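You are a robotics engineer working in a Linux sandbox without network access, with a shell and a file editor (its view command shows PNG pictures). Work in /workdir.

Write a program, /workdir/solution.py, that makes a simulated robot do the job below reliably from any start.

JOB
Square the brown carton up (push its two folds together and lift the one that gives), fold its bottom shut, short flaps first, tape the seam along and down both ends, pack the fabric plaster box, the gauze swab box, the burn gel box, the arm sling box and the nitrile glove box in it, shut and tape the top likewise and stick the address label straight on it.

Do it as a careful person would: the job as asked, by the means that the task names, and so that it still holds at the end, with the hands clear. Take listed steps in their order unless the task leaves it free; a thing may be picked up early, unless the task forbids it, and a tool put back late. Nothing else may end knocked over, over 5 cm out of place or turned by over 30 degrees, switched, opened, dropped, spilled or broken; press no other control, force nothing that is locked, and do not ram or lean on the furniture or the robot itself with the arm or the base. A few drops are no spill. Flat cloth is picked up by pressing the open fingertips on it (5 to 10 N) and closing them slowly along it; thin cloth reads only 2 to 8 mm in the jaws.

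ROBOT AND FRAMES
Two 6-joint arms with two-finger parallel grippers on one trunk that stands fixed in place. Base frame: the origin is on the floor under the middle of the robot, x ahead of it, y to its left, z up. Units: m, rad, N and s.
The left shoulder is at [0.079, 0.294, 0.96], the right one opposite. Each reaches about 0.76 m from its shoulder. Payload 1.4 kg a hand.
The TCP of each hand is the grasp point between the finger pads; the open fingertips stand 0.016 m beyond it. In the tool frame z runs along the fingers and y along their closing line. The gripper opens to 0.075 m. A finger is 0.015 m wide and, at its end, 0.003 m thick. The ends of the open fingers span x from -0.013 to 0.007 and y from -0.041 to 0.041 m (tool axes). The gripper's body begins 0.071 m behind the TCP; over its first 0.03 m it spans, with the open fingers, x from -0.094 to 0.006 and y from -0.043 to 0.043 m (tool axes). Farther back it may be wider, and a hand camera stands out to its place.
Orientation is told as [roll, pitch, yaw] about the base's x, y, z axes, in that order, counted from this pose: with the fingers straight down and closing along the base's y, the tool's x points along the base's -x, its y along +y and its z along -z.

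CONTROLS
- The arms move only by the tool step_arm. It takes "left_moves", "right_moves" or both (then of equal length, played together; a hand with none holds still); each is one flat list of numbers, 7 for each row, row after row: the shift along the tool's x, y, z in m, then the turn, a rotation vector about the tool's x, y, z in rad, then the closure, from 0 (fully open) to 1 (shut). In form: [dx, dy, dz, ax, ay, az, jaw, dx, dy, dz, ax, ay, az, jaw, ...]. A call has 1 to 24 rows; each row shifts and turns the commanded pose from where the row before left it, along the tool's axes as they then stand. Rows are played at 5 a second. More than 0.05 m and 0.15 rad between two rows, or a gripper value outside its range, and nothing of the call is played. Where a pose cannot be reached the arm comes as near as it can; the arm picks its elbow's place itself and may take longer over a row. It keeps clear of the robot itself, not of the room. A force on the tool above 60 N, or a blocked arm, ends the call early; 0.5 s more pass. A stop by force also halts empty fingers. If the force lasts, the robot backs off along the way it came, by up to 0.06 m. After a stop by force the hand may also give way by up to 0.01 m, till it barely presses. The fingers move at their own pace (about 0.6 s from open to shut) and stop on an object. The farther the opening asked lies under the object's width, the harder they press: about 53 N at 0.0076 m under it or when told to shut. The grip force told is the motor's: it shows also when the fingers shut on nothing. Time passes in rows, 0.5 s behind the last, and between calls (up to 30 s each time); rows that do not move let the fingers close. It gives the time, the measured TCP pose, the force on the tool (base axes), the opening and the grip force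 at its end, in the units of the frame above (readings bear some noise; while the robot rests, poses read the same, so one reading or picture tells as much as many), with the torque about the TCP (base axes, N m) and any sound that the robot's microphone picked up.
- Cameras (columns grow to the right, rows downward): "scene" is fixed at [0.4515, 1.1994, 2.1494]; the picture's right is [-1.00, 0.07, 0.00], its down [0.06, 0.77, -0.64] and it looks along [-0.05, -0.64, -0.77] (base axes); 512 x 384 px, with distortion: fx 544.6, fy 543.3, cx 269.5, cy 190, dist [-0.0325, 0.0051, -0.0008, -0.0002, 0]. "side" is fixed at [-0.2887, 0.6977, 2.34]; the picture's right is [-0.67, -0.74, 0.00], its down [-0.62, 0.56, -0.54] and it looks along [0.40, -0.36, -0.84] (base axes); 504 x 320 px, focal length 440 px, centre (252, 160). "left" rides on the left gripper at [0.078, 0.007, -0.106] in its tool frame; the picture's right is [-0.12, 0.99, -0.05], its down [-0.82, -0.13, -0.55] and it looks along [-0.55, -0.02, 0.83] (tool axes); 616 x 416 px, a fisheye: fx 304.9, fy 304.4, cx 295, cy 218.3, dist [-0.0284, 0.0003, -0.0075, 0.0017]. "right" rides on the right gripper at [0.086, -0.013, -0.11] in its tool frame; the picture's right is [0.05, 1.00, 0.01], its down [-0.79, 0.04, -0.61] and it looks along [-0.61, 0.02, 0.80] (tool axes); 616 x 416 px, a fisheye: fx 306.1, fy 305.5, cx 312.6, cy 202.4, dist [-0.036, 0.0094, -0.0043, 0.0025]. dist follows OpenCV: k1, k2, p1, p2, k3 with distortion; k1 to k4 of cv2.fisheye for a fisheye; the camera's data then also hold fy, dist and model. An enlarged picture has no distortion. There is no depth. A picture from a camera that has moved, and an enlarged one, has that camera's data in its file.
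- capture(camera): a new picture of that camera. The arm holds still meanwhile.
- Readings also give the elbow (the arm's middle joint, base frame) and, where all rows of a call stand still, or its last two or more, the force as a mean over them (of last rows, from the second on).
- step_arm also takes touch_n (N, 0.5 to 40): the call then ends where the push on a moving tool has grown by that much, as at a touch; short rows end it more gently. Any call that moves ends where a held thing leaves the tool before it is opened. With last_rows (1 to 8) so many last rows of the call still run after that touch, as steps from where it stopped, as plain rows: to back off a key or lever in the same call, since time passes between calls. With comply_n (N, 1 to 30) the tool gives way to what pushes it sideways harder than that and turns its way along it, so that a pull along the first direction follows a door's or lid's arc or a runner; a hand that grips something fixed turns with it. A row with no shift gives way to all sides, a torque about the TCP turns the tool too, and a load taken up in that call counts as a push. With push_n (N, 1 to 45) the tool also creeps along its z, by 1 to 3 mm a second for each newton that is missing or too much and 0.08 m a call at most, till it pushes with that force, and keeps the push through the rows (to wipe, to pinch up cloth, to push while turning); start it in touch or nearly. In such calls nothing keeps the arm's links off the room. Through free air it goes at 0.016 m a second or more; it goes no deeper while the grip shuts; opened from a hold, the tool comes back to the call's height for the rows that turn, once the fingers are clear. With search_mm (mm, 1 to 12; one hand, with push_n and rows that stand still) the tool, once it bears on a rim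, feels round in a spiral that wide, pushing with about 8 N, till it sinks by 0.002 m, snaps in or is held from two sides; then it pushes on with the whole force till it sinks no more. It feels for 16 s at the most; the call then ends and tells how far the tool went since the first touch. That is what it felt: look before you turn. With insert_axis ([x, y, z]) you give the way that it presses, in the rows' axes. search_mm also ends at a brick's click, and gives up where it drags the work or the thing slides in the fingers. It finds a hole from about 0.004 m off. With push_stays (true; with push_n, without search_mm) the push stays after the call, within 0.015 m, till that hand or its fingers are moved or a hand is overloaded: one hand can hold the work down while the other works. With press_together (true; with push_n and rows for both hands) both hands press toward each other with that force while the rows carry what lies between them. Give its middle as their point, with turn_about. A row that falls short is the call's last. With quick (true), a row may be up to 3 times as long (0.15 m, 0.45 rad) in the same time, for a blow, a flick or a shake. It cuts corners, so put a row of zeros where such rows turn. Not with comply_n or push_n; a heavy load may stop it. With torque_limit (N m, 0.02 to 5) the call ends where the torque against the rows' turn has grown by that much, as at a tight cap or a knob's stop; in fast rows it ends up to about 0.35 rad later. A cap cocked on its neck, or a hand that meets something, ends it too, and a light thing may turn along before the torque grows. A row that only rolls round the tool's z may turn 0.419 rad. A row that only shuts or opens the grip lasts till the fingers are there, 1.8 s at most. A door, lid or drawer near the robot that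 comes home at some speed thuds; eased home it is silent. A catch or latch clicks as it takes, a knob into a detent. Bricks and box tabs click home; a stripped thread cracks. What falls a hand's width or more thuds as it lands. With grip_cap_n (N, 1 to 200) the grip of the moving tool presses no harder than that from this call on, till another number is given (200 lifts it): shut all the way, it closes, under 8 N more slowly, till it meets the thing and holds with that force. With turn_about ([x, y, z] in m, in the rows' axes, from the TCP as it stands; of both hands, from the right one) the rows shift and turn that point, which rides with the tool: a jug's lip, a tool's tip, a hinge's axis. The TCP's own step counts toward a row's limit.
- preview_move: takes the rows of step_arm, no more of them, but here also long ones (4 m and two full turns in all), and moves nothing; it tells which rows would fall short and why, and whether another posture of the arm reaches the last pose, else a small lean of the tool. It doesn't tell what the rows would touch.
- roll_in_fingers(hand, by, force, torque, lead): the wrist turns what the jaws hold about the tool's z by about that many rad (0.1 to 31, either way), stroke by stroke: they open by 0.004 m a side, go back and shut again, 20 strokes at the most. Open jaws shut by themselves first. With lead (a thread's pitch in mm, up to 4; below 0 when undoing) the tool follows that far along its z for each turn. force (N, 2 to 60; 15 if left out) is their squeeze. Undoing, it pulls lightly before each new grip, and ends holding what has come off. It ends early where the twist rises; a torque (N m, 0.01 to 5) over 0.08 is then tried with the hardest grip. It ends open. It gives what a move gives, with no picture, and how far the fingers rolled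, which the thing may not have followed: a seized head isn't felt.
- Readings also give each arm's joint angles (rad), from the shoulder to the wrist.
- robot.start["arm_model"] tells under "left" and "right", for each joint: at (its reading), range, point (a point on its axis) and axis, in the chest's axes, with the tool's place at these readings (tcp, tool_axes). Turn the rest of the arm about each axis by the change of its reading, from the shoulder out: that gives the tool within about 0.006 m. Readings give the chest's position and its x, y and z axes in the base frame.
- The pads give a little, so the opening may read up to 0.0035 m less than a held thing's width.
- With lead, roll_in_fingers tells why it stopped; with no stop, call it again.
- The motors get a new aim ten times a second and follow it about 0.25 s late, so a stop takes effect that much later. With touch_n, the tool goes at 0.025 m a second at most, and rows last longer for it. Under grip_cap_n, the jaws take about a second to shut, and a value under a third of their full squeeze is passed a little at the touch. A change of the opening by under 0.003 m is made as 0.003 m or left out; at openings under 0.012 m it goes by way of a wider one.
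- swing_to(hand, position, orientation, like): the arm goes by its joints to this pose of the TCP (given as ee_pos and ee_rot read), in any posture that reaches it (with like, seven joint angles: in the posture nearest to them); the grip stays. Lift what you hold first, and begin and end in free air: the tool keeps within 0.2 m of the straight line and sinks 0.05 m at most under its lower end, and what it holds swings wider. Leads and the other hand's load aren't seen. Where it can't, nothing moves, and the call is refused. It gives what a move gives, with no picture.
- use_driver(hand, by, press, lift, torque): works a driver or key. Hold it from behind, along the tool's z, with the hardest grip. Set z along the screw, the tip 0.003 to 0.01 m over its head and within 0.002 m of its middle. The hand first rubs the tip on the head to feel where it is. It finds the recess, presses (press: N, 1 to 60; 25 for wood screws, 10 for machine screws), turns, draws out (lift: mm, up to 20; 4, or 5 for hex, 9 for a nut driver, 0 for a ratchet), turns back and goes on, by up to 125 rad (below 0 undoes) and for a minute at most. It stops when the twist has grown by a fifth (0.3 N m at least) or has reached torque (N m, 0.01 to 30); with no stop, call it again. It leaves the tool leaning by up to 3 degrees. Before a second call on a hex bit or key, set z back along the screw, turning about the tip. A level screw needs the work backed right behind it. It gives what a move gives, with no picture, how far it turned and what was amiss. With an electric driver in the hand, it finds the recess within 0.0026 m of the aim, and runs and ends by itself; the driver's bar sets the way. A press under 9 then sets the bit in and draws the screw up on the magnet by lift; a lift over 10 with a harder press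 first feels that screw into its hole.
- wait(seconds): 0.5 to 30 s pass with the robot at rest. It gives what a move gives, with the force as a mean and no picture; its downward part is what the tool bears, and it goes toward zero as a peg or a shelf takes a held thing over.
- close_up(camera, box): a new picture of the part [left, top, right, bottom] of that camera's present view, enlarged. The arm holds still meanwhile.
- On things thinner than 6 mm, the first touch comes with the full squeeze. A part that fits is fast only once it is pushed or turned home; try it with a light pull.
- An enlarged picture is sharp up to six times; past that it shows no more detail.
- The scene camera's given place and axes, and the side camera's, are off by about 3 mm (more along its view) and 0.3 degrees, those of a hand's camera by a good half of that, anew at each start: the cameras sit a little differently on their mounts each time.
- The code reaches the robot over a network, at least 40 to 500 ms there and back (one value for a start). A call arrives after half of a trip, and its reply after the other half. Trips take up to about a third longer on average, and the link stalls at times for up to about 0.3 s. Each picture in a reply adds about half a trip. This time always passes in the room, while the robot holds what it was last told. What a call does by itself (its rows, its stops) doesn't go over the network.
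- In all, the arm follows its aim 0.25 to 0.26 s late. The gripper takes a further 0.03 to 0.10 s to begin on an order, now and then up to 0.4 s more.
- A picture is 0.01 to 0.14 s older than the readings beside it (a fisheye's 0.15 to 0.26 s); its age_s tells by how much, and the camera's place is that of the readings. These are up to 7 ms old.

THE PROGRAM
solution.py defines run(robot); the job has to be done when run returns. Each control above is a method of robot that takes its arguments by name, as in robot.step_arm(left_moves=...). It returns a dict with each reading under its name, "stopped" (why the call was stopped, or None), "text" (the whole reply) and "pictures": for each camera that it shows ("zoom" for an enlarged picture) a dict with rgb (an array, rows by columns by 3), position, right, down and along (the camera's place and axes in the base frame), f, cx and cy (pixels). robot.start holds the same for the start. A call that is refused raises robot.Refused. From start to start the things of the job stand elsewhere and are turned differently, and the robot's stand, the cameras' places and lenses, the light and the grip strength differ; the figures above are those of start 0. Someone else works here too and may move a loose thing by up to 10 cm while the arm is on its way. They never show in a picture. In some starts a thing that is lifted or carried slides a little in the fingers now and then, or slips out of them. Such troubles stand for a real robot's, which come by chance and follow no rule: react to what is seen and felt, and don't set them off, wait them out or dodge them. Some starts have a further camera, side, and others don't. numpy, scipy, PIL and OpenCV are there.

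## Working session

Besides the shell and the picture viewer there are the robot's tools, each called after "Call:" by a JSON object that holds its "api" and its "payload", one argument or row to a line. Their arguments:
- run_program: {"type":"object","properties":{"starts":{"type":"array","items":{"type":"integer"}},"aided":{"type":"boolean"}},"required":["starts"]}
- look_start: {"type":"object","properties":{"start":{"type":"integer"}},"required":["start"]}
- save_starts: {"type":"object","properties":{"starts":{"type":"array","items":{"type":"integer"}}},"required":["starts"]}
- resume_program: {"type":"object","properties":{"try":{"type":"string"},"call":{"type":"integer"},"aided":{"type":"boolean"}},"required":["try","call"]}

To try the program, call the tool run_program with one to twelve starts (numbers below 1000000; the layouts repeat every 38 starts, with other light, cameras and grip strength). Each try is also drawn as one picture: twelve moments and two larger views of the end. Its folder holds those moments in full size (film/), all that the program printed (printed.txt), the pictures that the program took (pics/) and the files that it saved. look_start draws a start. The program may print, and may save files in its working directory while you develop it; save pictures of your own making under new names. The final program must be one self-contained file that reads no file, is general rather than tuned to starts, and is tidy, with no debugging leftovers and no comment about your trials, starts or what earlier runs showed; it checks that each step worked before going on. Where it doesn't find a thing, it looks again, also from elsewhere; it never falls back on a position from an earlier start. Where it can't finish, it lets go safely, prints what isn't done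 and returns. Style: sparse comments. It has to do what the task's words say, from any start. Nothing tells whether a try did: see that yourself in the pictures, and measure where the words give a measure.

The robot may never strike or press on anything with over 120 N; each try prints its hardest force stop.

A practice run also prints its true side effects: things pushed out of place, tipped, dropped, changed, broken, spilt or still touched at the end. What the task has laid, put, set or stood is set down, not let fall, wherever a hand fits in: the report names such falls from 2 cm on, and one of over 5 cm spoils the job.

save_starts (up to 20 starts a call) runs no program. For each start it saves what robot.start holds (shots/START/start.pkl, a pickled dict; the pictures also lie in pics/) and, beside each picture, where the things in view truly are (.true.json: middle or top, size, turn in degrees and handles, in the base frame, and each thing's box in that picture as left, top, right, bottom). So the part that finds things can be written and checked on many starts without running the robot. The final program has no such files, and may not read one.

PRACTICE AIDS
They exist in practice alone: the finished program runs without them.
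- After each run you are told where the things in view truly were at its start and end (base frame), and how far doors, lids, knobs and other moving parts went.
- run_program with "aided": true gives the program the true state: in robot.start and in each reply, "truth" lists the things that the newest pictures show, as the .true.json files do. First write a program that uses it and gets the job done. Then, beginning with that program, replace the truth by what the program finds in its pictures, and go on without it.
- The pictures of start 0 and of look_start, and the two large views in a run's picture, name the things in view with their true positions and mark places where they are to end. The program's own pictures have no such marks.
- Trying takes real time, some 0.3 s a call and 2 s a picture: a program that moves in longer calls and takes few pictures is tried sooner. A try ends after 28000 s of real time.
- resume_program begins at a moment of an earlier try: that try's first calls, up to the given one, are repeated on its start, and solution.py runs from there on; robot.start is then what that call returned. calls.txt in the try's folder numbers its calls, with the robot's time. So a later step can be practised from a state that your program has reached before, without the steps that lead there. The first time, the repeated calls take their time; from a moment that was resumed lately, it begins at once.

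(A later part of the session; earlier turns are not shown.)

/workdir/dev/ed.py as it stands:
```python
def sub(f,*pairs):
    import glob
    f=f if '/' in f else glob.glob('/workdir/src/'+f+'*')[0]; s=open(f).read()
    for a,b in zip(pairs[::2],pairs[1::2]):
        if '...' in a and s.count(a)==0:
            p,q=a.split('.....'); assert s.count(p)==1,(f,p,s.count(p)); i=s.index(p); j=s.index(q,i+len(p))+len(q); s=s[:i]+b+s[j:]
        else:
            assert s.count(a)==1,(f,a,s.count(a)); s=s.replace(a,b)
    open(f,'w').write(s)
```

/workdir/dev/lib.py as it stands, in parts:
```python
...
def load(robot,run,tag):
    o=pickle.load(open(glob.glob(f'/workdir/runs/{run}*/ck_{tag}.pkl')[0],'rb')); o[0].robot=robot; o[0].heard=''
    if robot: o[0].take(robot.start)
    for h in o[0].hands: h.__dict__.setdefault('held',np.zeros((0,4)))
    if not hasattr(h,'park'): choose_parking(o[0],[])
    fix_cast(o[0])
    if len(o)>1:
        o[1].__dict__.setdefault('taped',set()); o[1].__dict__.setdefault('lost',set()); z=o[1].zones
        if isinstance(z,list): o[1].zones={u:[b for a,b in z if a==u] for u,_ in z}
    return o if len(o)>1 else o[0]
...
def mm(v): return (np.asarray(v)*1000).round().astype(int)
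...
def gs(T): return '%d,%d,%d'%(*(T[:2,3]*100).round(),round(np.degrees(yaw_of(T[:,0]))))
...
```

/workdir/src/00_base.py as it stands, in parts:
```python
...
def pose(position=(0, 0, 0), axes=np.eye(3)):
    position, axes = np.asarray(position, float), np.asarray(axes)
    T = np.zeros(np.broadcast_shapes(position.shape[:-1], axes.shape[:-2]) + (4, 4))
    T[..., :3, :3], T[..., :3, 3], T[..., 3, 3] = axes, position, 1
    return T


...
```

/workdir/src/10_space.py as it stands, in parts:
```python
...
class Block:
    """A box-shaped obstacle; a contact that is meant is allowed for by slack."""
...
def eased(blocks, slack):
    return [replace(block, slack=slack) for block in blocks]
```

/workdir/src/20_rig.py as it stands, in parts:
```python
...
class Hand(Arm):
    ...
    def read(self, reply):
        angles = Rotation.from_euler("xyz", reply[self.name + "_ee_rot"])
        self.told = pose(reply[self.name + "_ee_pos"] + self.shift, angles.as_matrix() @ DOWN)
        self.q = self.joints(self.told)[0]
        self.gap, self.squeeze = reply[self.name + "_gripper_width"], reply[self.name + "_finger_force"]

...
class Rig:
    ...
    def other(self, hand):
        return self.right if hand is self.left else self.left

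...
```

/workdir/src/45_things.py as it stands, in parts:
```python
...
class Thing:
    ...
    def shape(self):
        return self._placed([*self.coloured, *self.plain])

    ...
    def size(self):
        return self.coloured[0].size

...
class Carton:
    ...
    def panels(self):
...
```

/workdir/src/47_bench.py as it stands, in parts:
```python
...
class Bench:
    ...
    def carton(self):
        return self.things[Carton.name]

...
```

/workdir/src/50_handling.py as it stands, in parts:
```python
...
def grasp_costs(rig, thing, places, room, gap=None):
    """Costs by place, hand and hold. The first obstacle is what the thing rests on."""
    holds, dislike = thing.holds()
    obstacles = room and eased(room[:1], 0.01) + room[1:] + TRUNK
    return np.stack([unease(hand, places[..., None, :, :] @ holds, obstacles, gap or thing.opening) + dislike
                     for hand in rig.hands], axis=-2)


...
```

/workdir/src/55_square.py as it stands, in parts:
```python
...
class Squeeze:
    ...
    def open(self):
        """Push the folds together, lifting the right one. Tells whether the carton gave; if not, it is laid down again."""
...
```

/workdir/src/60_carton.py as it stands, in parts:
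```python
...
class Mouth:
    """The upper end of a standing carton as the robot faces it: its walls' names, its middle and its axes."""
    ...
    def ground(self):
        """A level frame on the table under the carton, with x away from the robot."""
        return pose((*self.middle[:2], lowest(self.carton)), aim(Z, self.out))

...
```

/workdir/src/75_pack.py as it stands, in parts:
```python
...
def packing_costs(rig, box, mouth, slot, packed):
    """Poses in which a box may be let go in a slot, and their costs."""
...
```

```bash
cd /workdir && cat src/47_bench.py src/85_layout.py src/90_run.py
```

```text
# ---------------------------------------------------------------- finding the things

IN_HAND = vec(0.004, 0.004, 0.004, 0.04, 0.04, 0.04)


def corners_of(parts, margin=0.0):
    return np.vstack([replace(part, size=part.size + 2 * margin).corners for part in parts])


class Bench:
    """What is known of the table and the things on it."""

    def __init__(self, rig, views, points):
        self.rig, self.things, self.walls, self.zones, self.packed = rig, {}, [], {}, {}
        self.homes, self.lost, self.label = {}, set(), None
        self.area = Block(pose((0.6, 0, 0.8)), vec(1.0, 1.9, 0.8))
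        self.table = np.percentile(points[np.all(np.abs(points - (0.45, 0, 0.75)) < (0.3, 0.6, 0.15), axis=1), 2], 25) - 0.015
        flat = Carton(pose(axes=aim(X, -Y)), rad(2))
        flat = self.discover(views, replace(flat, T=shifted(flat.T, -flat.folds_at().mean(axis=0))), 0.9, (0.006, 0.006, 0.006, 0.02))
        self.table = lowest(flat)

        chart = Chart(views, self.area, self.table, TRUNK, 0.02)
        tints = chart.tones[(chart.weights > 0.02) & (norm(chart.points - flat.T[:3, 3]) < 0.3), 1:]
        tint = np.median(tints[tints[:, 1] - tints[:, 0] > 0.12], axis=0)
        self.discover(views, replace(TABLE, colour=Colour(0.85 * tint, 1.3 * tint, 0.04)), 0.6, (0.01, 0.01, 0.001, 0.02))
        self.set_table(self.things.pop(TABLE.name))

        self.discover(views, LEAFLET, 0.8, (0.015, 0.015, 0.001, 0.04))
        self.discover(views, FEEDER, 1.2, (0.006, 0.006, 0.002, 0.08))
        self.discover(views, GUN, np.pi, (0.006, 0.006, 0.002, 0.05))
        for box in BOXES:
            self.discover(views, box, np.pi / 2, (0.005, 0.005, 0.002, 0.1, 0, 0, 0.03))

    def set_table(self, top):
        """The table stands in a corner, with walls behind it and at its right end."""
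        self.area = Block(top.T, top.size + 0.8 * Z)
        self.top = Block(pose((*top.T[:2, 3], self.table - 0.05), top.T[:3, :3]), top.size + 0.1 * Z)
        self.walls = [Block(top.T @ pose(side * (top.size / 2 + 0.05)), 3 - 2.9 * np.abs(side)) for side in (X, -Y)]
        choose_parking(self.rig, self.walls)

    @property
    def carton(self):
        return self.things[Carton.name]

    @property
    def gun(self):
        return self.things[GUN.name]

    @property
    def boxes(self):
        return [thing for thing in self.things.values() if isinstance(thing, Box)]

    def note(self, thing):
        self.things[thing.name] = thing
        return thing

    def others(self, *things):
        left_out = [thing.name for thing in (*things, *(hand.thing for hand in self.rig.hands)) if thing]
        return [block for name, thing in self.things.items() if name not in left_out for block in thing.blocks()]

    def room(self, *things):
        """All obstacles but the given things and those in the hands, the table first."""
        return [self.top, *self.walls, *self.others(*things)]

    def kept_free(self, thing):
        return [zone for user, zones in self.zones.items() if user != thing.name for zone in zones]

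    def margin(self, points):
        """How far points are inside the table's edges."""
        return (self.top.size / 2 - np.abs(at(inv(self.top.T), points[..., :3])))[..., :2].min(axis=-1)

    def places(self, yaws, step=0.025):
        """Level frames all over the part of the table that is within reach."""
        spots = np.array(list(product(np.arange(0.22, 0.7, step), np.arange(-0.75, 0.75, step), [self.table])))
        return pose(spots[self.margin(spots) > 0.03, None], turn(Z, yaws)).reshape(-1, 4, 4)

    def fitted(self, views, thing, spread, expected=False):
        """The thing as the pictures show it, and how sure that is: 1 is enough. Where it is expected, its colour counts less."""
        hiders = self.others(thing) + TRUNK
        found, support = fit(views, thing, np.asarray(spread), hiders)
        share = max(found.colour.share(some, found, hiders) for some in [views] + expected * [[view] for view in views])
        if DEBUG: DEBUG(self, views, thing, found, support, share)
        if isinstance(thing, Box) and min(hider.distance(found.T[:3, 3]) for hider in hiders) < 0.004:
            return found, 0.0
        return found, support * np.clip(np.sqrt(share / 0.5) / thing.enough, expected / thing.ample, 1 / thing.needed)

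    def likeliest(self, views, guesses, spread, expected=False):
        """The best of the guesses; a near tie goes to the first."""
        fits = [self.fitted(views, guess, spread, expected) for guess in guesses]
        return max(fits, key=lambda pair: pair[1] * (1.05 if pair is fits[0] else 1))

    def candidates(self, views, thing, most_yaw):
        """Where on the table the thing may be, as it now stands but turned by up to so much."""
        thing = resting(thing, pose(axes=thing.T[:3, :3]), self.table)
        corners = corners_of(thing.painted())
        radius, low, high = norm(corners[:, :2]).max(), corners[:, 2].min(), corners[:, 2].max()
        cell = 0.005 if radius < 0.18 else 0.01
        levels = np.linspace(low, high, 3) if high - low > 0.07 else [min(part.corners[:, 2].max() for part in thing.painted())]
        charts = [Chart(views, self.area, level, self.others(thing) + TRUNK, cell) for level in levels]
        for T in search(charts, thing.colour, thing.painted(), np.arange(-most_yaw, most_yaw, 1.5 * cell / radius)):
            yield replace(thing, T=T @ thing.T)

    def discover(self, views, thing, most_yaw, spread):
        """Find a thing for the first time."""
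        for side in (1, -1, 0):
            found, sure = self.likeliest(views, self.candidates(views, thing, most_yaw), spread)
            if sure >= 1:
                return self.note(replace(found, colour=found.colour.learnt(views, found, self.others(found) + TRUNK)))
            if side and LEAFLET.name in self.things:
                views += self.peek(replace(found, T=pose(at(self.area.T, (0, 0.35 * side, 0.03)))))
        raise Failed("the %s is not to be found" % thing.name)

    def pictures(self, guesses, margin):
        """Enlarged pictures of a thing from the cameras that have the best view of it."""
        points, hiders = edges_of(guesses[0].shape())[:, :3], self.others(guesses[0]) + TRUNK
        corners = np.vstack([corners_of(guess.shape(), margin) for guess in guesses])
        shares = {name: self.rig.camera(name).sees(points, hiders).mean() for name in (*self.rig.fixed, "left", "right")}
        views, total = [], 0.0
        for name in sorted(shares, key=lambda name: -shares[name] - 0.3 * (name in self.rig.fixed)):
            if shares[name] > 0.25 and total < 1.2:
                views.append(self.rig.look(name, corners))
                total += shares[name]
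        return [view for view in views if view]

    def peek(self, thing):
        """Bring an empty hand's camera to where it has a new view of a thing. Returns the whole picture in a list."""
        middle, points, room = thing.T[:3, 3], edges_of(thing.shape())[::3, :3], self.room()
        eyes = middle + np.array([turn(Z, bearing) @ vec(-out, 0, up) for bearing, (out, up)
                                  in product(np.arange(-1.8, 1.81, 0.45), ((0.1, 0.3), (0.22, 0.28), (0.33, 0.26)))])
        cameras = np.array([pose(eye, aim(middle - eye, Z) @ turn(Z, np.arange(12) * np.pi / 6) @ turn(X, -0.3)) for eye in eyes])
        hidden = [np.any([hider.hides(eye, points) for hider in self.others(thing)], axis=0).mean() for eye in eyes]
        plans = []
        for hand in self.rig.hands:
            T = cameras @ inv(hand.mount)
            cost = unease(hand, T, room + TRUNK + [self.rig.other(hand).obstacle()], OPEN_WIDTH, 0.05)
            cost += (20 * vec(*hidden) + 8 * (norm(eyes - hand.lens.T[:3, 3]) < 0.12))[:, None] + 100 * hand.busy
            plans.append((cost.min(), hand, T.reshape(-1, 4, 4)[cost.argmin()]))
        cost, hand, T = min(plans, key=lambda plan: plan[0])
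        if cost >= 100:
            return []
        travel(self.rig, hand, T, room)
        self.rig.grip(hand, OPEN_WIDTH)
        return [self.rig.look(hand.name)]

    def glance(self, *guesses, spread=None, wariness=None):
        """Look at a thing where it should be, without moving. Returns it as it is, or None."""
        spread = guesses[0].spread if spread is None else spread
        views = self.pictures(guesses, 0.01 + 2 * spread[0])
        found, sure = self.likeliest(views, guesses, spread, True)
        if spread[0] > 0.008:
            found, sure = self.fitted(views, found, 0.5 * spread, True)
        return found if sure >= 1 + (found.wariness if wariness is None else wariness) else None

    def seek(self, *guesses, spread=None):
        """Search the table for a thing, if need be from other places."""
        spread = guesses[0].spread if spread is None else spread
        for attempt in range(4):
            if attempt:
                self.peek(guesses[0])
            if attempt == 1:
                guesses += tuple(guesses[0].postures())
            near = Block(pose(guesses[0].T[:3, 3]), vec(0.45, 0.45 + 0.3 * attempt, 0.1)).corners
            views = [self.rig.look(name, near) for name in self.rig.fixed] + [self.rig.look(hand.name) for hand in self.rig.hands]
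            views = [view for view in views if view]
            candidates = [candidate for guess in guesses for candidate in self.candidates(views, guess, guess.half_turn)]
            best, sure = self.likeliest(views, [guesses[0], *candidates], spread)
            found = sure > 0.7 and self.glance(best, spread=spread, wariness=None if attempt < 2 else 0)
            if found:
                return self.note(found)
        raise Failed("the %s is not to be found" % guesses[0].name)

    def find(self, *guesses, spread=None):
        return self.note(self.glance(*guesses, spread=spread) or self.seek(*guesses, spread=spread))

    def confirm(self, thing):
        """Find a thing again just before it is touched."""
        found = self.find(thing)
        if np.any(vec(*apart(found.T, thing.T)) > (0.015, 0.15)):
            raise Moved("the %s is no longer where it was" % thing.name)
        self.homes.setdefault(thing.name, found.T)
        return found

    def gauge(self, flaps):
        """Measure the angles of some of the carton's flaps."""
        views = self.pictures([self.carton, replace(self.carton, folds={})], 0.015)
        for flap in flaps:
            self.note(self.carton.gauged(flap, views, self.others(Carton) + TRUNK))
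        return [self.carton.folds.get(flap, 0.0) for flap in flaps]

    def see_held(self, hand):
        """Check how a thing sits in the fingers."""
        found = self.glance(replace(hand.thing, T=hand.T @ inv(hand.hold)), spread=IN_HAND)
        if found:
            hand.hold = inv(found.T) @ hand.T

    def review(self):
        """Look how the carton is now, and whether the other loose things are still where they were."""
        carton, spread = self.carton, doubt(0.014, 0.1, 0.1, 0.1)
        upper = [(name, end) for name, end in FLAPS if end * carton.T[2, 2] > 0.7 and end not in carton.taped]
        self.find(carton, replace(carton, folds={**carton.folds, **dict.fromkeys(upper, 0)}), spread=spread)
        if upper:
            self.gauge(upper)
        while self.lost:
            thing = self.things[self.lost.pop()]
            if not passes(self.seek, thing, but=Failed) and isinstance(thing, Box) and norm((thing.T - carton.T)[:2, 3]) < 0.2:
                self.note(replace(thing, T=pose(carton.T[:3, 3])))
        views = [self.rig.look(name) for name in (*self.rig.fixed, "left", "right")]
        for thing in (self.gun, *self.boxes):
            hiders, points = self.others(thing) + TRUNK, edges_of(thing.painted())[:, :3]
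            clear = [view for view in views if view.sees(points, hiders).mean() > 0.7]
            if clear and thing.colour.share(clear, thing, hiders) < 0.2:
                self.find(thing)


# ---------------------------------------------------------------- sharing out the table

def crowded(grounds, zone, things):
    """For each level frame, how many of the things lie in a zone that is built over it."""
    return sum(clearance(placed(inv(grounds) @ thing.T, thing.balls()), [zone]) < 0.004 for thing in things)


class Layout:
    """Where the carton is to stand for each piece of work, and where the gun lies meanwhile."""

    def __init__(self, rig, bench):
        self.rig, self.bench = rig, bench
        self.fixed = bench.room(Carton, GUN, *BOXES)
        self.folding, self.taping = {}, {}
        bench.zones = {Carton.name: []}
        for end in (BOTTOM, TOP):
            mouth = Mouth(standing(Carton(pose()).sealed(BOTTOM) if end == TOP else Carton(pose()), pose(), end))
            self.taping[end] = self.place_taping(Mouth(mouth.folded(FLAT, FLAT, FLAT)))
            self.folding[end] = self.place_folding(mouth, self.taping[end])
        self.packing = Mouth(mouth.moved_to(self.folding[TOP]))
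        bench.zones[Carton.name] += self.packing.carton.blocks()
        self.keep_squaring_free(self.place_squaring(self.fixed))
        if not passes(self.place_gun, [box for box in bench.boxes if grasp_costs(rig, box, box.T, bench.room(box)).min() < 100]):
            self.place_gun(bench.boxes)

    def place(self, balls, liking, check, reach):
        zone = Block(pose(), 2 * vec(HALF_WIDTH + 0.025, HALF + reach, 0.06))
        middle = self.bench.carton.folds_at().mean(axis=0)
        ground = choose_ground(self.bench, balls, self.fixed, lambda grounds: liking(grounds) + 8 * np.abs(grounds[:, 1, 3] - middle[1])
                               + crowded(grounds, zone, self.bench.boxes), check, "work on the carton")
        self.bench.zones[Carton.name].append(replace(zone, T=ground))
        return ground

    def place_taping(self, mouth, most=3.5):
        left, right = self.rig.hands
        stations, askew = gun_stations(mouth), nudged(pose(), (-0.006, 0.006, 0, 0.06))

        def liking(grounds):
            T = grounds[:, None] @ np.array([*stations, askew @ stations[5]]) @ GUN.holds()[0][FOR_TAPING, None, None]
            near_trunk = np.minimum(unease(right, T[:, :, [5, -1]], TRUNK, 0.02, 0.02), (1e4, 5)).sum(axis=2)
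            taping = (unease(right, T[:, :, :-1], [], None).max(axis=2) + near_trunk).min(axis=0)
            holding = unease(left, grounds @ touching(mouth.place(0.03, 0.01, 0.05), flap_holding_axes(mouth)), [], None)
            on_gun = crowded(grounds, Block(pose(), 2 * vec(HALF_WIDTH, HALF, 0.1)), [self.bench.gun]) * (mouth.end == TOP)
            yaw_lacks = rad(55) + 2 * (grounds[:, 1, 3] + 0.05) - np.arcsin(grounds[:, 1, 0])
            return taping + 2 * holding + 3 * on_gun + 8 * np.maximum(yaw_lacks, 0) + 100 * (yaw_lacks > 0.45)

        def check(ground):
            check_taping(self.rig, Mouth(mouth.moved_to(ground)), self.fixed, most)
            return ground

        balls = np.vstack([carton_balls(mouth.carton), *placed(stations[[0, 5]], GUN.balls())])
        try:
            return self.place(balls, liking, check, 0.08 if mouth.end == TOP else 0.025)
        except NoRoom:
            return self.place_taping(feasible(mouth, 10 * most, "tape the carton"), 2 * most)

    def place_folding(self, mouth, taping, leeway=0.01):
        errors = np.array([nudged(pose(), error) for error in ((0, 0, 0, 0), (0.012, 0.012, 0, -0.1), (0.012, -0.012, 0, 0.1))])

        def liking(grounds):
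            holding = unease(self.rig.right, grounds[:, None] @ errors @ over_short_flaps(mouth, 0.02), [], None)
            return holding[:, 0] + np.minimum(holding[:, 1:], 4).sum(axis=1) + 15 * effort(grounds, taping)

        def check(ground):
            check_flaps(self.rig, Mouth(mouth.moved_to(nudged(ground, leeway * vec(-1, -1, 0, 5)))), self.fixed)
            hold = check_flaps(self.rig, Mouth(mouth.moved_to(ground)), self.fixed)
            drag = between(ground, taping, (0.5, 1)) @ inv(ground) @ hold
            return feasible(ground, unease(self.rig.left, drag, self.fixed + TRUNK, CARD).max(), "draw the carton along")

        try:
            return self.place(carton_balls(mouth.carton), liking, check, 0.035)
        except NoRoom:
            return self.place_folding(feasible(mouth, 100 * (not leeway), "fold the flaps"), taping, 0)

    def place_squaring(self, room):
        """The flat carton, shifted as little as will let it be squared and stood up."""
        flat = self.bench.carton
        for along, away in sorted(product((0, 0.03, 0.06, 0.09, -0.04, -0.08), (0, 0.03, 0.05, 0.08, -0.04)), key=lambda by: norm(vec(*by) - 0.01)):
            carton = replace(flat, T=flat.T @ pose((along, 0, away)))
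            stages = opening_stages(replace(carton, T=carton.T @ pose((-0.004, 0, -0.006))))
            lying = replace(stages[-1], shear=FLAT)
            if (all(fold_way(hand, stages, room)[1] < 100 for hand in self.rig.hands)
                    and passes(rolling_way, self.rig, lying, standing(lying, self.folding[BOTTOM], BOTTOM), room)):
                return carton
        return flat

    def keep_squaring_free(self, flat):
        stages = opening_stages(flat)
        zones = eased(self.bench.carton.blocks() + flat.blocks(), -0.01)
        for hand in self.rig.hands:
            plans = [fold_way(hand, stages, room) for room in (self.bench.room(Carton, GUN), self.fixed)]
            way, _ = plans[0] if plans[0][-1] < plans[1][-1] + 1.5 else plans[1]
            way.append(shifted(way[0], -0.01 * hand.side * flat.T[:3, 0]))
            zones.append(low_part(Cluster(np.vstack(placed(np.array(way), tool_balls(0)))), self.bench))
        self.bench.zones["squaring"] = zones

    def place_gun(self, loose):
        rig, bench, gun = self.rig, self.bench, self.bench.gun
        first = grasp_costs(rig, gun, gun.T, bench.room(GUN, Carton, *loose))
        place, _, cost = find_place(rig, bench, gun, first, TAPING_GRASPS, bench.room(GUN, *loose) + bench.kept_free(gun), loose)
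        self.rest = feasible(place, cost, "turn the tape gun round")
        bench.zones[GUN.name] = eased(replace(gun, T=place).blocks(), -0.012) + [replace(gun, T=place).finger_room]

    def make_room(self):
        """Move the boxes that are in the way or would be out of reach behind the carton, as far as they can be moved now."""
        rig, bench = self.rig, self.bench
        for _, name in product(range(3), [box.name for box in bench.boxes]):
            box = bench.things[name]
            if lies_in(box, bench.kept_free(box)) or grasp_costs(rig, box, box.T, self.fixed + self.packing.carton.blocks()).min() > 100:
                then = np.min([packing_costs(rig, box, self.packing, slot, [])[1].min(axis=0) for slot in QUARTERS], axis=0)
                passes(put_aside, rig, bench, box, np.minimum(then, then.min() + 5))

    def square_up(self):
        rig, bench = self.rig, self.bench
        if bench.carton.shear < rad(10):
            flat = self.place_squaring(self.fixed + bench.gun.blocks())
            self.keep_squaring_free(flat)
            self.make_room()
            shift_flat(rig, bench, flat.T[:3, 3])
        square(rig, bench)
        del bench.zones["squaring"]

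    def ready_gun(self):
        """Lay the gun out of the way, turned so that it can be taken for taping."""
        rig, bench = self.rig, self.bench
        self.make_room()
        if lies_in(replace(GUN, T=self.rest), bench.others(GUN)):
            self.place_gun([])
        bring(rig, bench, GUN, self.rest[None], grasp_costs(rig, GUN, self.rest[None], bench.room(GUN)))

    def return_gun(self):
        rig, bench, home = self.rig, self.bench, self.bench.homes[GUN.name]
        offs = np.array(list(product((0, -0.014, 0.014), (0, -0.014, 0.014), (0,), (0, -0.2, 0.2))))
        places = np.array([nudged(home, off) for off in offs])
        bench.zones = {}
        for _ in range(3):
            costs = grasp_costs(rig, GUN, places, bench.room(GUN)) + norm(offs * (100, 100, 0, 7))[:, None, None]
            costs[clearance(placed(places, GUN.balls()), bench.others(GUN)) < 0.008] = 1e4
            if costs.min() < 100:
                return bring(rig, bench, GUN, places, costs)
            bench.find(bench.carton)
            start = swivel(rig, bench).ground()
            needed = eased(replace(GUN, T=home).blocks(), -0.01) + [Block(home @ pose(-0.1 * X), vec(0.2, 0.13, 0.2))]
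            slide(rig, bench, lambda grounds: 25 * effort(grounds, start), needed)
        raise Failed("the tape gun's place is not free")


# ---------------------------------------------------------------- the job

def steps_of(rig, bench, layout):
    """The job's steps, each with its words."""
    def shutting(end, word):
        return [("fold the %s's short flaps" % word, lambda: (stand(rig, bench, layout.folding[end], end), fold_short_flaps(rig, bench))),
                ("fold the %s's long flaps" % word, lambda: fold_long_flaps(rig, bench, layout.taping[end])),
                ("tape the " + word, lambda: tape_seam(rig, bench, layout.taping[end]))]

    return [("make room", layout.make_room), ("lay the tape gun ready", layout.ready_gun),
            ("square the carton", layout.square_up), ("make room", layout.make_room),
            ("stand the carton up", lambda: stand(rig, bench, layout.folding[BOTTOM], BOTTOM)), *shutting(BOTTOM, "bottom"),
            ("make room", layout.make_room), ("turn the carton over", lambda: stand(rig, bench, layout.folding[TOP], TOP)),
            *[("pack the boxes", lambda: pack_one(rig, bench))] * len(BOXES), *shutting(TOP, "top"),
            *[("stick the label on", partial(step, rig, bench)) for step in (take_label, stick_label, press_label)],
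            ("put the tape gun back", layout.return_gun), ("take the hands away", lambda: stand_clear(rig, bench))]


def persist(rig, bench, step):
    """Do a step; after a mishap let go, look at the table again and try anew."""
    mishaps = balks = 0
    while True:
        TRUNK[:] = eased(TRUNK, -0.006 * balks)
        try:
            if mishaps:
                bench.review()
            return step()
        except Failed as trouble:
            mishaps += 0.5 if isinstance(trouble, Moved) else 1
            balks += isinstance(trouble, Balked)
            print("trouble:", trouble)
            let_go(rig, bench)
            if mishaps >= 5:
                raise


def run(robot):
    rig, undone = Rig(robot), ["the whole job"]
    try:
        bench = Bench(rig, *survey(rig))
        persist(rig, bench, lambda: bring_within_reach(rig, bench))
        steps = steps_of(rig, bench, Layout(rig, bench))
        undone = [words for words, _ in steps]
        for _, step in steps:
            persist(rig, bench, step)
            undone.pop(0)
        print("The job is done.")
    except (Failed, robot.Refused) as trouble:
        print("Stopped, because %s. Not done: %s." % (trouble, ", ".join(dict.fromkeys(undone))))
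```

```bash
cd /workdir && cat dev/t_dry.py dev/py dev/sol dev/build.sh; cat dev/main.py
```

```text
from lib import *
def g(T): return '%d,%d,%d'%(*(T[:2,3]*100).round(),round(np.degrees(yaw_of(T[:,0]))))
def dry(st,upto=99,J=None):
    w=IdealBench(st,J); b=w.rig; t0=time.time(); NOTES.clear(); out=''; words='layout'; lay_=None
    try:
        bring_within_reach(b,w); lay_=Layout(b,w); out=' '.join(g(T) for T in (lay_.folding[-1],lay_.taping[-1],lay_.folding[1],lay_.taping[1],lay_.rest))
        for k,(words,step) in enumerate(steps_of(b,w,lay_)[:upto]):
            pickle.dump((b,w,lay_,k),open(f'/tmp/dry_{st}.pkl','wb')); step()
        res='OK'; out=''
    except Failed as e: res='FAIL %s: %s @%s'%(words,str(e).replace('there is no room to ','NR '),where(e))+(' '+tried())*('choose_ground' in where(e))
    print(st,out,res,b.n,'%ds'%(time.time()-t0),*sorted(set(n.split('<')[0]+n[-9:] for n in NOTES))[:3],flush=True)
if __name__=='__main__':
    from multiprocessing import Pool
    with Pool(int(os.environ.get("P",2)),maxtasksperchild=1) as p: p.starmap(dry,[(st,int(sys.argv[2]) if len(sys.argv)>2 else 99) for st in eval(sys.argv[1])],1)
#!/bin/sh
#!/bin/sh
# usage: sol ['resume=("082",5),upto=9']
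printf 'import os,sys\nfor k in ("OMP_NUM_THREADS","OPENBLAS_NUM_THREADS"): os.environ[k]="1"\nsys.path.insert(0,"/workdir/dev")\nfrom main import *\ndef run(robot): main(robot,%s)\n' "$1" > /workdir/solution.py
cd /tmp && python3 /workdir/solution.py && echo import ok
#!/bin/sh
cd /workdir; cat src/[0-9]*.py | grep -v 'if DEBUG' > solution.py; python3 -m py_compile solution.py; wc solution.py
from lib import *
import lib
TN={'tape gun':'red tape gun','label feeder':'address label'}
LAST=[]
lib.DEBUG=lambda w,views,thing,found,support,share: LAST.append((views,thing,found,support,share))
def err(a,c):
    d=mm((a.T-c.T)[:3,3]); r=np.degrees(log(a.T[:3,:3]@c.T[:3,:3].T)).round().astype(int)
    return '%d,%d,%d/%d'%(*d,r[2])+('(%d,%d)'%tuple(r[:2]) if np.abs(r[:2]).max()>1 else '')
_glance=Bench.glance
def glance(s,*guesses,spread=None,**kw):
    b=s.rig; b.fresh=[]; KEEP[0]=1; LAST.clear(); t0=time.process_time()
    r=_glance(s,*guesses,spread=spread,**kw); KEEP[0]=0
    views,_,f,sup,sh=next((x for x in LAST if x[2] is r),LAST[-1]); txt=''
    if isinstance(f,Carton):
        txt=folds(f)
        if sum(n.endswith('flap') for n in set(b.fresh))>=2:
            c=true_carton(b,False); txt+=' ERR '+err(f,c)+' sh%d '%np.degrees(c.shear)+' '.join('%s%s=%d'%(n[0],'bt'[e>0],np.degrees(a)) for (n,e),a in c.folds.items() if abs(a-f.folds.get((n,e),0))>.09 and any(n in x and ('top' if e>0 else 'bottom') in x for x in b.fresh))
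    elif TN.get(f.name,f.name) in b.fresh:
        t=b.T[TN.get(f.name,f.name)]; txt='ERR %s/%d tilt%s'%(mm(f.T[:3,3]-t['centre']),np.degrees(wrap(yaw_of(f.T[:,0])-rad(t['yaw']),FLAT)),t.get('tilt'))
    say(b.n,'SEE' if r else 'MISS',f.name[:7],callers().replace('find:','').split('<',1)[-1] if 'find:' in callers()[:5] else callers().rsplit('<',1)[0],''.join(v.name[:2] for v in views),'%d/%d'%(sup*100,sh*100),'d',err(f,guesses[0]),txt)
    os.makedirs('fit',exist_ok=True)
    if views: grid([overlay(v,f.shape(),360,s.others(f)) for v in views],4,'fit/%d.jpg'%b.n); pickle.dump(([lean(v) for v in views],guesses,spread,s.others(f),f),open('fit/%d.pkl'%b.n,'wb'))
    return r
_gauge=Bench.gauge
def gauge(s,fl):
    b=s.rig; b.fresh=[]; KEEP[0]=1; r=_gauge(s,fl); KEEP[0]=0
    say(b.n,'GAUGE',callers().split('<')[0],*['%s%s=%d(%s)'%(n[0],'bt'[e>0],np.degrees(a),''.join('%d%s'%(t['now'],'?'*(t['name'] not in b.fresh)) for k,t in b.T.items() if k.startswith(n) and k.endswith('flap') and ('top' in k)==(e>0))) for (n,e),a in zip(fl,r)]); return r
Bench.gauge=gauge
def lean(v):
    import copy; v=copy.copy(v); v.__dict__.pop('tones',None); return v
Bench.glance=glance
_let=lib.let_go
def let_go(b,w):
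    e=sys.exception(); say(b.n,'TROUBLE',e,where(e)); print(' ',b.n,where(e)[:70]); b.snap(w.carton.T[:3,3],.35); _let(b,w)
lib.let_go=let_go
_roll=Strip.roll
def roll(s,*a): n=s.rig.n; ok=_roll(s,*a); say(s.rig.n,'roll',a[0],ok,s.rig.n-n,'calls off',mm(s.off)); return ok
Strip.roll=roll
def main(robot,resume=None,upto=99):
    t0=time.time(); words='survey'; k0=0
    try:
        if resume: k0=resume[1]; b,w,lay=load(robot,resume[0],str(k0))
        else:
            b=Rig(robot); views,P=survey(b); b.save('cal'); pickle.dump(([lean(v) for v in views],P),open('views.pkl','wb')); w=Bench(b,views,P); del views; LAST.clear()
        if k0==0: persist(b,w,lambda:bring_within_reach(b,w)); lay=Layout(b,w)
        say('layout',*[gs(T) for T in (lay.folding[-1],lay.taping[-1],lay.folding[1],lay.taping[1],lay.rest)])
        for k,(words,step) in list(enumerate(steps_of(b,w,lay)))[k0:]:
            b.save(str(k),w,lay); say('== %d %s call %d t=%d real %d cpu %d'%(k,words,b.n,b.t,time.time()-t0,time.process_time()),*NOTES); NOTES.clear()
            if k>=upto: break
            persist(b,w,step)
        import resource; print('DONE',b.n,'calls',round(time.time()-t0),'s',resource.getrusage(0).ru_maxrss>>10,'MB')
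    except Failed as e: print('FAILED',words,b.n,e,where(e)); say('FAILED',e,where(e),tried(),*NOTES)
_move=Rig.move
SQ={}
def move(s,ways,*a,**k):
    r=_move(s,ways,*a,**k); f=sys._getframe(1); q=f.f_locals.get('self')
    if isinstance(q,Squeeze) and len(ways)==2:
        name=f.f_back.f_code.co_name if f.f_code.co_name=='move' else f.f_code.co_name
        P=[at(h.T,tip_corner(h)) for h in s.hands]
        if name=='plant': SQ['z']=[p[2] for p in P]
        F=q.stages[0].folds_at(); ac=np.cross(Z,q.along)
        say(s.n,'SQ',name,*['%s gap %.1f h %.1f ac %.0f F %.1f,%.1f |'%(h.name[0],1e3*h.side*(f_-p)@q.along,1e3*(p[2]-z+2*TIP_THICKNESS*-h.side*q.axes[h][0][2,1]),1e3*(p-f_)@ac,h.felt(tip_corner(h))@q.along,h.felt(tip_corner(h))[2]) for h,p,f_,z in zip(s.hands,P,F,SQ['z'])],'table %.1f %.1f'%tuple(1e3*(z-2*TIP_THICKNESS*-h.side*q.axes[h][0][2,1]-q.bench.table) for h,z in zip(s.hands,SQ['z'])) if name=='plant' else 'dist %.1f'%(1e3*(norm(P[0]-P[1])-norm(F[0]-F[1]))))
    return r
Rig.move=move
```

```bash
cd /workdir && python3 - <<'E'
import re
p='dev/lib.py'; s=open(p).read()
s=s.replace("""o[1].__dict__.setdefault('lost',set()); z=o[1].zones""","""o[1].__dict__.setdefault('lost',set()); z=o[1].zones
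        o[1].__dict__.setdefault('homes',{GUN.name:o[2].home} if len(o)>2 and hasattr(o[2],'home') else {})""")
open(p,'w').write(s)
E
dev/sol && (time dev/py t_dry.py '[0,8,9,10,15,16,19,26,29,35]')
```

```text
import ok
8  OK 674 76s
0  OK 661 85s
10  OK 667 77s
9  OK 628 108s
15  OK 713 86s
16  OK 700 158s
19  OK 663 97s
29  OK 779 108s
26  OK 748 144s
35 52,-5,20 52,0,55 52,-1,25 52,-1,55 47,-35,60 FAIL pack the boxes: NR lay down the arm sling box @bring:181<pack_one:56 451 81s limit r take:58 J4 -0.03
real	8m58.136s
user	16m47.486s
sys	0m3.415s
```

```bash
cd /workdir && cat src/75_pack.py && cat src/40_plan.py
```

```text
# ---------------------------------------------------------------- packing

FLOOR = -0.0965
QUARTERS, ON_TOP = list(product((-1, 1), repeat=2)), (0, 0)


def slot_pose(box, mouth, slot, packed):
    """In a quarter of the carton's floor, or in the middle on top of the packed boxes."""
    along, out = slot
    up = FLOOR + box.size[2] / 2 + (0 if along else max(other.size[2] for other in packed))
    return pose(mouth.place(along * (box.size[0] / 2 + 0.009), out * 0.031 + 0.004, up), aim(Z, mouth.along))


def packing_costs(rig, box, mouth, slot, packed):
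    """Poses in which a box may be let go in a slot, and their costs."""
    (along, out), place = slot, slot_pose(box, mouth, slot, packed)[:3, 3]
    if along:
        options = product([0], out * vec(0.05, 0.18, 0.3), (0, 0.007, 0.014, 0.03), (0, -0.15, 0.15))
    else:
        options = product((0, -0.04, 0.04), (0, 0.15, 0.3), (0, 0.012), (0, -0.3, 0.3, FLAT))
    off, lean, lift, yaw = np.array(list(options)).T
    places = pose(place + np.outer(off, mouth.along) + np.outer(0.024 * np.abs(lean) + lift, Z),
                  turn(mouth.along, -lean) @ turn(Z, yaw) @ aim(Z, mouth.along))
    floor = Block(pose(mouth.place(up=FLOOR - 0.01)), vec(0.3, 0.3, 0.02))
    walls = [Block(block.T @ pose(0.02 * Y), block.size + 0.04 * Y, 0.005 * (key in WALLS))
             for key, block in mouth.carton.panels().items() if key[1] != BOTTOM]
    costs = grasp_costs(rig, box, places, [floor, *walls, *eased([other.shape()[0] for other in packed], 0.015)], box.size[1] + 0.006)
    costs += np.minimum(grasp_costs(rig, box, shifted(places, 0.07 * Z), []) - box.holds()[1], 8)
    return places, costs + (5 * np.abs(lean) + 30 * np.abs(off) + 200 * lift + 20 * (lift > 0.02))[:, None, None]


def free_slots(bench):
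    return [slot for slot in QUARTERS if slot not in bench.packed] or [ON_TOP]


def count_packed(bench, mouth):
    for box in bench.boxes:
        if np.all(np.abs(at(inv(mouth.ground()), box.T[:3, 3]))[:2] < (HALF_WIDTH, HALF)):
            places = {slot: slot_pose(box, mouth, slot, bench.packed.values()) for slot in free_slots(bench)}
            slot = min(places, key=lambda slot: norm((places[slot] - box.T)[:2, 3]))
            bench.packed[slot] = replace(bench.things.pop(box.name), T=places[slot])


def pack_one(rig, bench):
    """Pack the box that goes in most easily; the widest ones come last."""
    mouth, plans = Mouth(bench.find(bench.carton)), []
    count_packed(bench, mouth)
    for box in bench.boxes:
        first = grasp_costs(rig, box, box.T, bench.room(box))
        for slot in free_slots(bench):
            places, costs = packing_costs(rig, box, mouth, slot, bench.packed.values())
            plans.append((np.min(np.minimum(first, HANDY) + costs) + 20 * (first.min() > 100) + 100 * box.size[1], box, places, costs))
    if plans:
        bring(rig, bench, *min(plans, key=lambda plan: plan[0])[1:])
        count_packed(bench, mouth)


# ---------------------------------------------------------------- planning

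TRUNK = [Block(pose((-0.07, 0, 0.86)), (0.44, 0.9, 0.1)), Block(pose((-0.07, 0, 0.45)), (0.36, 0.36, 0.8)),
         Block(pose((-0.044, 0.01, 1.3)), (0.08, 0.09, 0.8))]


def all_axes(step=0.22):
    """Tool axes spread evenly over the directions from straight down to a little above level."""
    out = []
    for tilt in np.arange(0, 1.75, step):
        for bearing in np.linspace(0, 2 * np.pi, max(1, round(2 * np.pi * np.sin(tilt) / step)), endpoint=False):
            lean = turn(turn(Z, bearing) @ Y, -tilt) @ DOWN
            out += list(lean @ turn(Z, np.arange(20) * np.pi / 10))
    return np.array(out)


ANY_AXES = all_axes()


def facing(direction, within):
    return ANY_AXES[ANY_AXES[:, :, 2] @ unit(direction) > np.cos(within)]


def clinging(lean):
    """Tool axes whose fingertips do not slip on a level face, as the fingers' smooth front edges do."""
    axes = facing(-Z, lean)
    return axes[np.abs(axes[:, 2, 0]) < 0.5]


def touching(place, axes, point=TIP):
    """Tool poses that bring a point of the tool to a place."""
    return pose(place, axes) @ pose(-np.asarray(point))


def pinches(places, closing, step=0.12):
    """Tool poses at the places that close along a direction."""
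    axes = aim(closing, vec(0.31, 0.47, 0.83))[:, [1, 2, 0]] @ turn(Y, np.arange(0, 2 * np.pi, step))
    axes = np.vstack([axes, axes @ turn(Z, np.pi)])
    return pose(np.reshape(places, (-1, 1, 3)), axes).reshape(-1, 4, 4)


def unease(hand, T, obstacles, gap, room=0.015):
    """Cost of tool poses for being near joint limits or obstacles; over 100 where they cannot be taken."""
    if T.size > 16 * 6000 and len(T) > 1:
        return np.concatenate([unease(hand, part, obstacles, gap, room) for part in np.array_split(T, 2)])
    q, margin = hand.joints(T)
    cost = np.where(margin > 0.05, 0.03 / np.maximum(margin, 0.05) ** 1.5 + 0.05 * norm(q[..., 4:]) ** 2, 1e4)
    usable = cost < 100
    if obstacles and usable.any():
        clear = hand.clearance(q[usable], obstacles, gap, room)
        cost[usable] += 4 * (1 - clear / room) ** 2 + 100 * (clear < 0)
    return cost


def best_way(hand, stations, gap, liking=0.0, room=0.015, steady=3.0):
    """One pose from each station's (poses, obstacles), turning little between them. Returns the poses and their cost."""
    total, trail, last = None, [], None
    for T, obstacles in stations:
        if not len(T):
            return [], np.inf
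        cost = unease(hand, T, obstacles, gap, room) + liking
        keep = np.argsort(cost)[:400]
        T, cost = T[keep], cost[keep]
        if last is None:
            total, back = cost, None
        else:
            turning = cdist(T[:, :3, :3].reshape(-1, 9), last[:, :3, :3].reshape(-1, 9)) / np.sqrt(2)
            through = total + steady * turning * (1 + 3 * turning)
            total, back = cost + through.min(axis=1), through.argmin(axis=1)
        trail.append((T, back))
        last = T
    k, way = total.argmin(), []
    for T, back in trail[::-1]:
        way.append(T[k])
        k = None if back is None else back[k]
    return way[::-1], total.min()


def feasible(plan, cost, what):
    if cost >= 100:
        raise NoRoom("there is no room to " + what)
    return plan


def passes(check, *arguments, but=NoRoom):
    try:
        check(*arguments)
    except but:
        return False
    return True


def route(hand, start, end, obstacles, room=0.025):
    """Joint angles along a free way from start to end, or None."""
    weights = vec(0.45, 0.4, 0.35, 0.25, 0.2, 0.1)
    at_ends = np.minimum(hand.clearance(np.array([start, end]), obstacles) - 0.002, room)

    def free(q):
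        needed = np.minimum((at_ends + 0.15 * cdist(q * weights, [start * weights, end * weights])).min(axis=1), room)
        return hand.clearance(q, obstacles) >= needed

    def line(a, b):
        return np.linspace(a, b, int(norm((b - a) * weights) / 0.012) + 2)

    if free(line(start, end)).all():
        return line(start, end)
    random = np.random.default_rng(0)
    backed = [hand.joints(shifted(T, up * Z) @ pose((0, 0, -back))) for T in hand.tool([start, end])
              for up, back in product((0, 0.03, 0.07, 0.14), (0, 0.03, 0.07, 0.12))]
    for count, spread in ((150, 0.3), (500, 0.55), (1200, 0.8)):
        nodes = start + random.uniform(-0.15, 1.15, (count, 1)).clip(0, 1) * (end - start)
        nodes += random.normal(0, spread, (count, 6)) * random.uniform(0.2, 1, (count, 1))
        nodes = np.vstack([nodes.clip(LOW + 0.1, HIGH - 0.1)] + [q.clip(LOW + 0.05, HIGH - 0.05) for q, _ in backed])
        nodes = np.vstack([start, end, nodes[free(nodes) & (norm(hand.joints(hand.tool(nodes))[0] - nodes) < 1e-3)]])
        length = cdist(nodes * weights, nodes * weights) + 0.01
        checked = set()
        for _ in range(2 * count):
            far, before = dijkstra(length, indices=1, return_predecessors=True)
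            if np.isinf(far[0]):
                break
            path = [0]
            while path[-1] != 1:
                path.append(before[path[-1]])
            for a, b in zip(path, path[1:]):
                if (a, b) not in checked and not free(line(nodes[a], nodes[b])).all():
                    length[a, b] = length[b, a] = 0
                    break
                checked.add((a, b))
            else:
                return np.vstack([line(nodes[a], nodes[b]) for a, b in zip(path, path[1:])])
    return route(hand, start, end, obstacles, room / 2) if room > 0.01 else None


def travel(rig, hand, T, obstacles, gap=None):
    """Take a hand through free air to a pose."""
    if gap is not None and abs(gap - hand.goal.gap) > 0.002:
        rig.grip(hand, gap)
    obstacles = [*obstacles, *TRUNK, rig.other(hand).obstacle()]
    for room in (0.025, 0.04, 0.05):
        way = route(hand, np.clip(hand.joints(hand.goal.T)[0], LOW, HIGH), hand.joints(T)[0], obstacles, room)
        if way is None:
            break
        hand.trim = np.zeros(6)
        if hand.adrift:
            rig.swing(hand, hand.goal.T)
        try:
            rig.go(hand, *hand.tool(way[:0:-3][::-1]), speed=0.15 if hand.thing else 0.22, spin=0.7)
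        except Balked:
            continue
        if hand.adrift:
            rig.swing(hand, T)
        return
    raise NoRoom("the %s arm finds no free way" % hand.name)


def way_out(hand, T, obstacles, gap=None, way=None, room=0.028):
    """Poses that lead from this one into free air, about backwards or about in a given direction."""
    leans = np.array([(0, 0, 1)] + [(r * np.cos(a), r * np.sin(a), 1) for r in (0.35, 0.9) for a in np.arange(8) * np.pi / 4])
    steps = 0.012 * leans @ aim(-T[:3, 2] if way is None else way, vec(0.31, 0.47, 0.83)).T
    poses, clear = [T], [-1.0]
    while clear[-1] < room and len(poses) < 20:
        wanted = shifted(poses[-1], steps)
        q = hand.joints(wanted)[0].clip(LOW + 0.04, HIGH - 0.04)
        free = hand.clearance(q, obstacles, gap, room)
        k = np.argmax(free - 0.004 * norm(leans[:, :2]) - 3 * norm((hand.tool(q) - wanted)[:, :3, 3]))
        poses.append(hand.tool(q[k]))
        clear.append(free[k])
    return poses[:np.argmax(clear) + 1]


def hover(rig, hand, T, obstacles, gap=None, way=None):
    """Travel to where the way out of a pose ends. Returns the way in."""
    poses = way_out(hand, T, [*obstacles, *TRUNK], gap, way)
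    travel(rig, hand, poses[-1], obstacles, gap)
    return poses[-2::-1]


def reach(rig, hand, T, obstacles, gap=None, way=None):
    rig.go(hand, *hover(rig, hand, T, obstacles, gap, way), speed=0.07)
    rig.settle(hand, 0.002)


def withdraw(rig, hand, obstacles, way=None):
    hand.trim = np.zeros(6)
    rig.go(hand, *way_out(hand, hand.goal.T, [*obstacles, *TRUNK], None, way)[1:], speed=0.085)


def make_way(rig, hand, obstacles):
    if norm((hand.goal.T - hand.park)[:3, 3]) > 0.01:
        travel(rig, hand, hand.park, obstacles)
```

```bash
cd /workdir && cat > dev/t1.py <<'E'
from lib import *
b,w,lay_,k=pickle.load(open('/tmp/dry_35.pkl','rb'))
print(k,w.packed.keys(),[x.name for x in w.boxes], gs(Mouth(w.carton).ground()))
mouth=Mouth(w.carton)
for box in w.boxes:
    for slot in QUARTERS+[ON_TOP]:
        places,costs=packing_costs(b,box,mouth,slot,[v for s,v in w.packed.items() if s!=slot])
        print(box.name,slot,costs.min(axis=(0,2)).round(1),mm(box.size))
E
dev/py t1.py
```

```text
13 dict_keys([(-1, -1), (1, 1), (-1, 1)]) ['arm sling box', 'gauze swab box'] 53,-2,25
arm sling box (-1, -1) [  2.9 115.9] [77 50 29]
arm sling box (-1, 1) [4.1 6.2] [77 50 29]
arm sling box (1, -1) [127.5 106.3] [77 50 29]
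arm sling box (1, 1) [126.8   4.4] [77 50 29]
arm sling box (0, 0) [3.1 3.2] [77 50 29]
gauze swab box (-1, -1) [  3.9 116.3] [67 52 37]
gauze swab box (-1, 1) [3.5 4.3] [67 52 37]
gauze swab box (1, -1) [128.7 107.1] [67 52 37]
gauze swab box (1, 1) [125.7   3.8] [67 52 37]
gauze swab box (0, 0) [3.6 3.6] [67 52 37]
```

```bash
cd /workdir && cat > dev/t2.py <<'E'
from ed import *
sub('75','''    walls = [Block(block.T @ pose(0.02 * Y), block.size + 0.04 * Y, 0.005 * (key in WALLS))
             for key, block in mouth.carton.panels().items() if key[1] != BOTTOM]
    costs = grasp_costs(rig, box, places, [floor, *walls, *eased([other.shape()[0] for other in packed], 0.015)], box.size[1] + 0.006)
''','''    for slack in (0, 0.003, 0.006):
        walls = [Block(block.T @ pose(0.02 * Y), block.size + 0.04 * Y, 0.005 if key in WALLS else slack)
                 for key, block in mouth.carton.panels().items() if key[1] != BOTTOM]
        room = [floor, *walls, *eased([other.shape()[0] for other in packed], 0.015)]
        costs = grasp_costs(rig, box, places, room, box.size[1] + 0.006)
        if costs.min() < 100:
            break
''')
E
dev/py t2.py && dev/py t1.py
```

```text
13 dict_keys([(-1, -1), (1, 1), (-1, 1)]) ['arm sling box', 'gauze swab box'] 53,-2,25
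arm sling box (-1, -1) [  2.9 115.9] [77 50 29]
arm sling box (-1, 1) [4.1 6.2] [77 50 29]
arm sling box (1, -1) [123.5   5.7] [77 50 29]
arm sling box (1, 1) [126.8   4.4] [77 50 29]
arm sling box (0, 0) [3.1 3.2] [77 50 29]
gauze swab box (-1, -1) [  3.9 116.3] [67 52 37]
gauze swab box (-1, 1) [3.5 4.3] [67 52 37]
gauze swab box (1, -1) [125.   14.2] [67 52 37]
gauze swab box (1, 1) [125.7   3.8] [67 52 37]
gauze swab box (0, 0) [3.6 3.6] [67 52 37]
```

```bash
cd /workdir && dev/sol
```

```text
import ok
```

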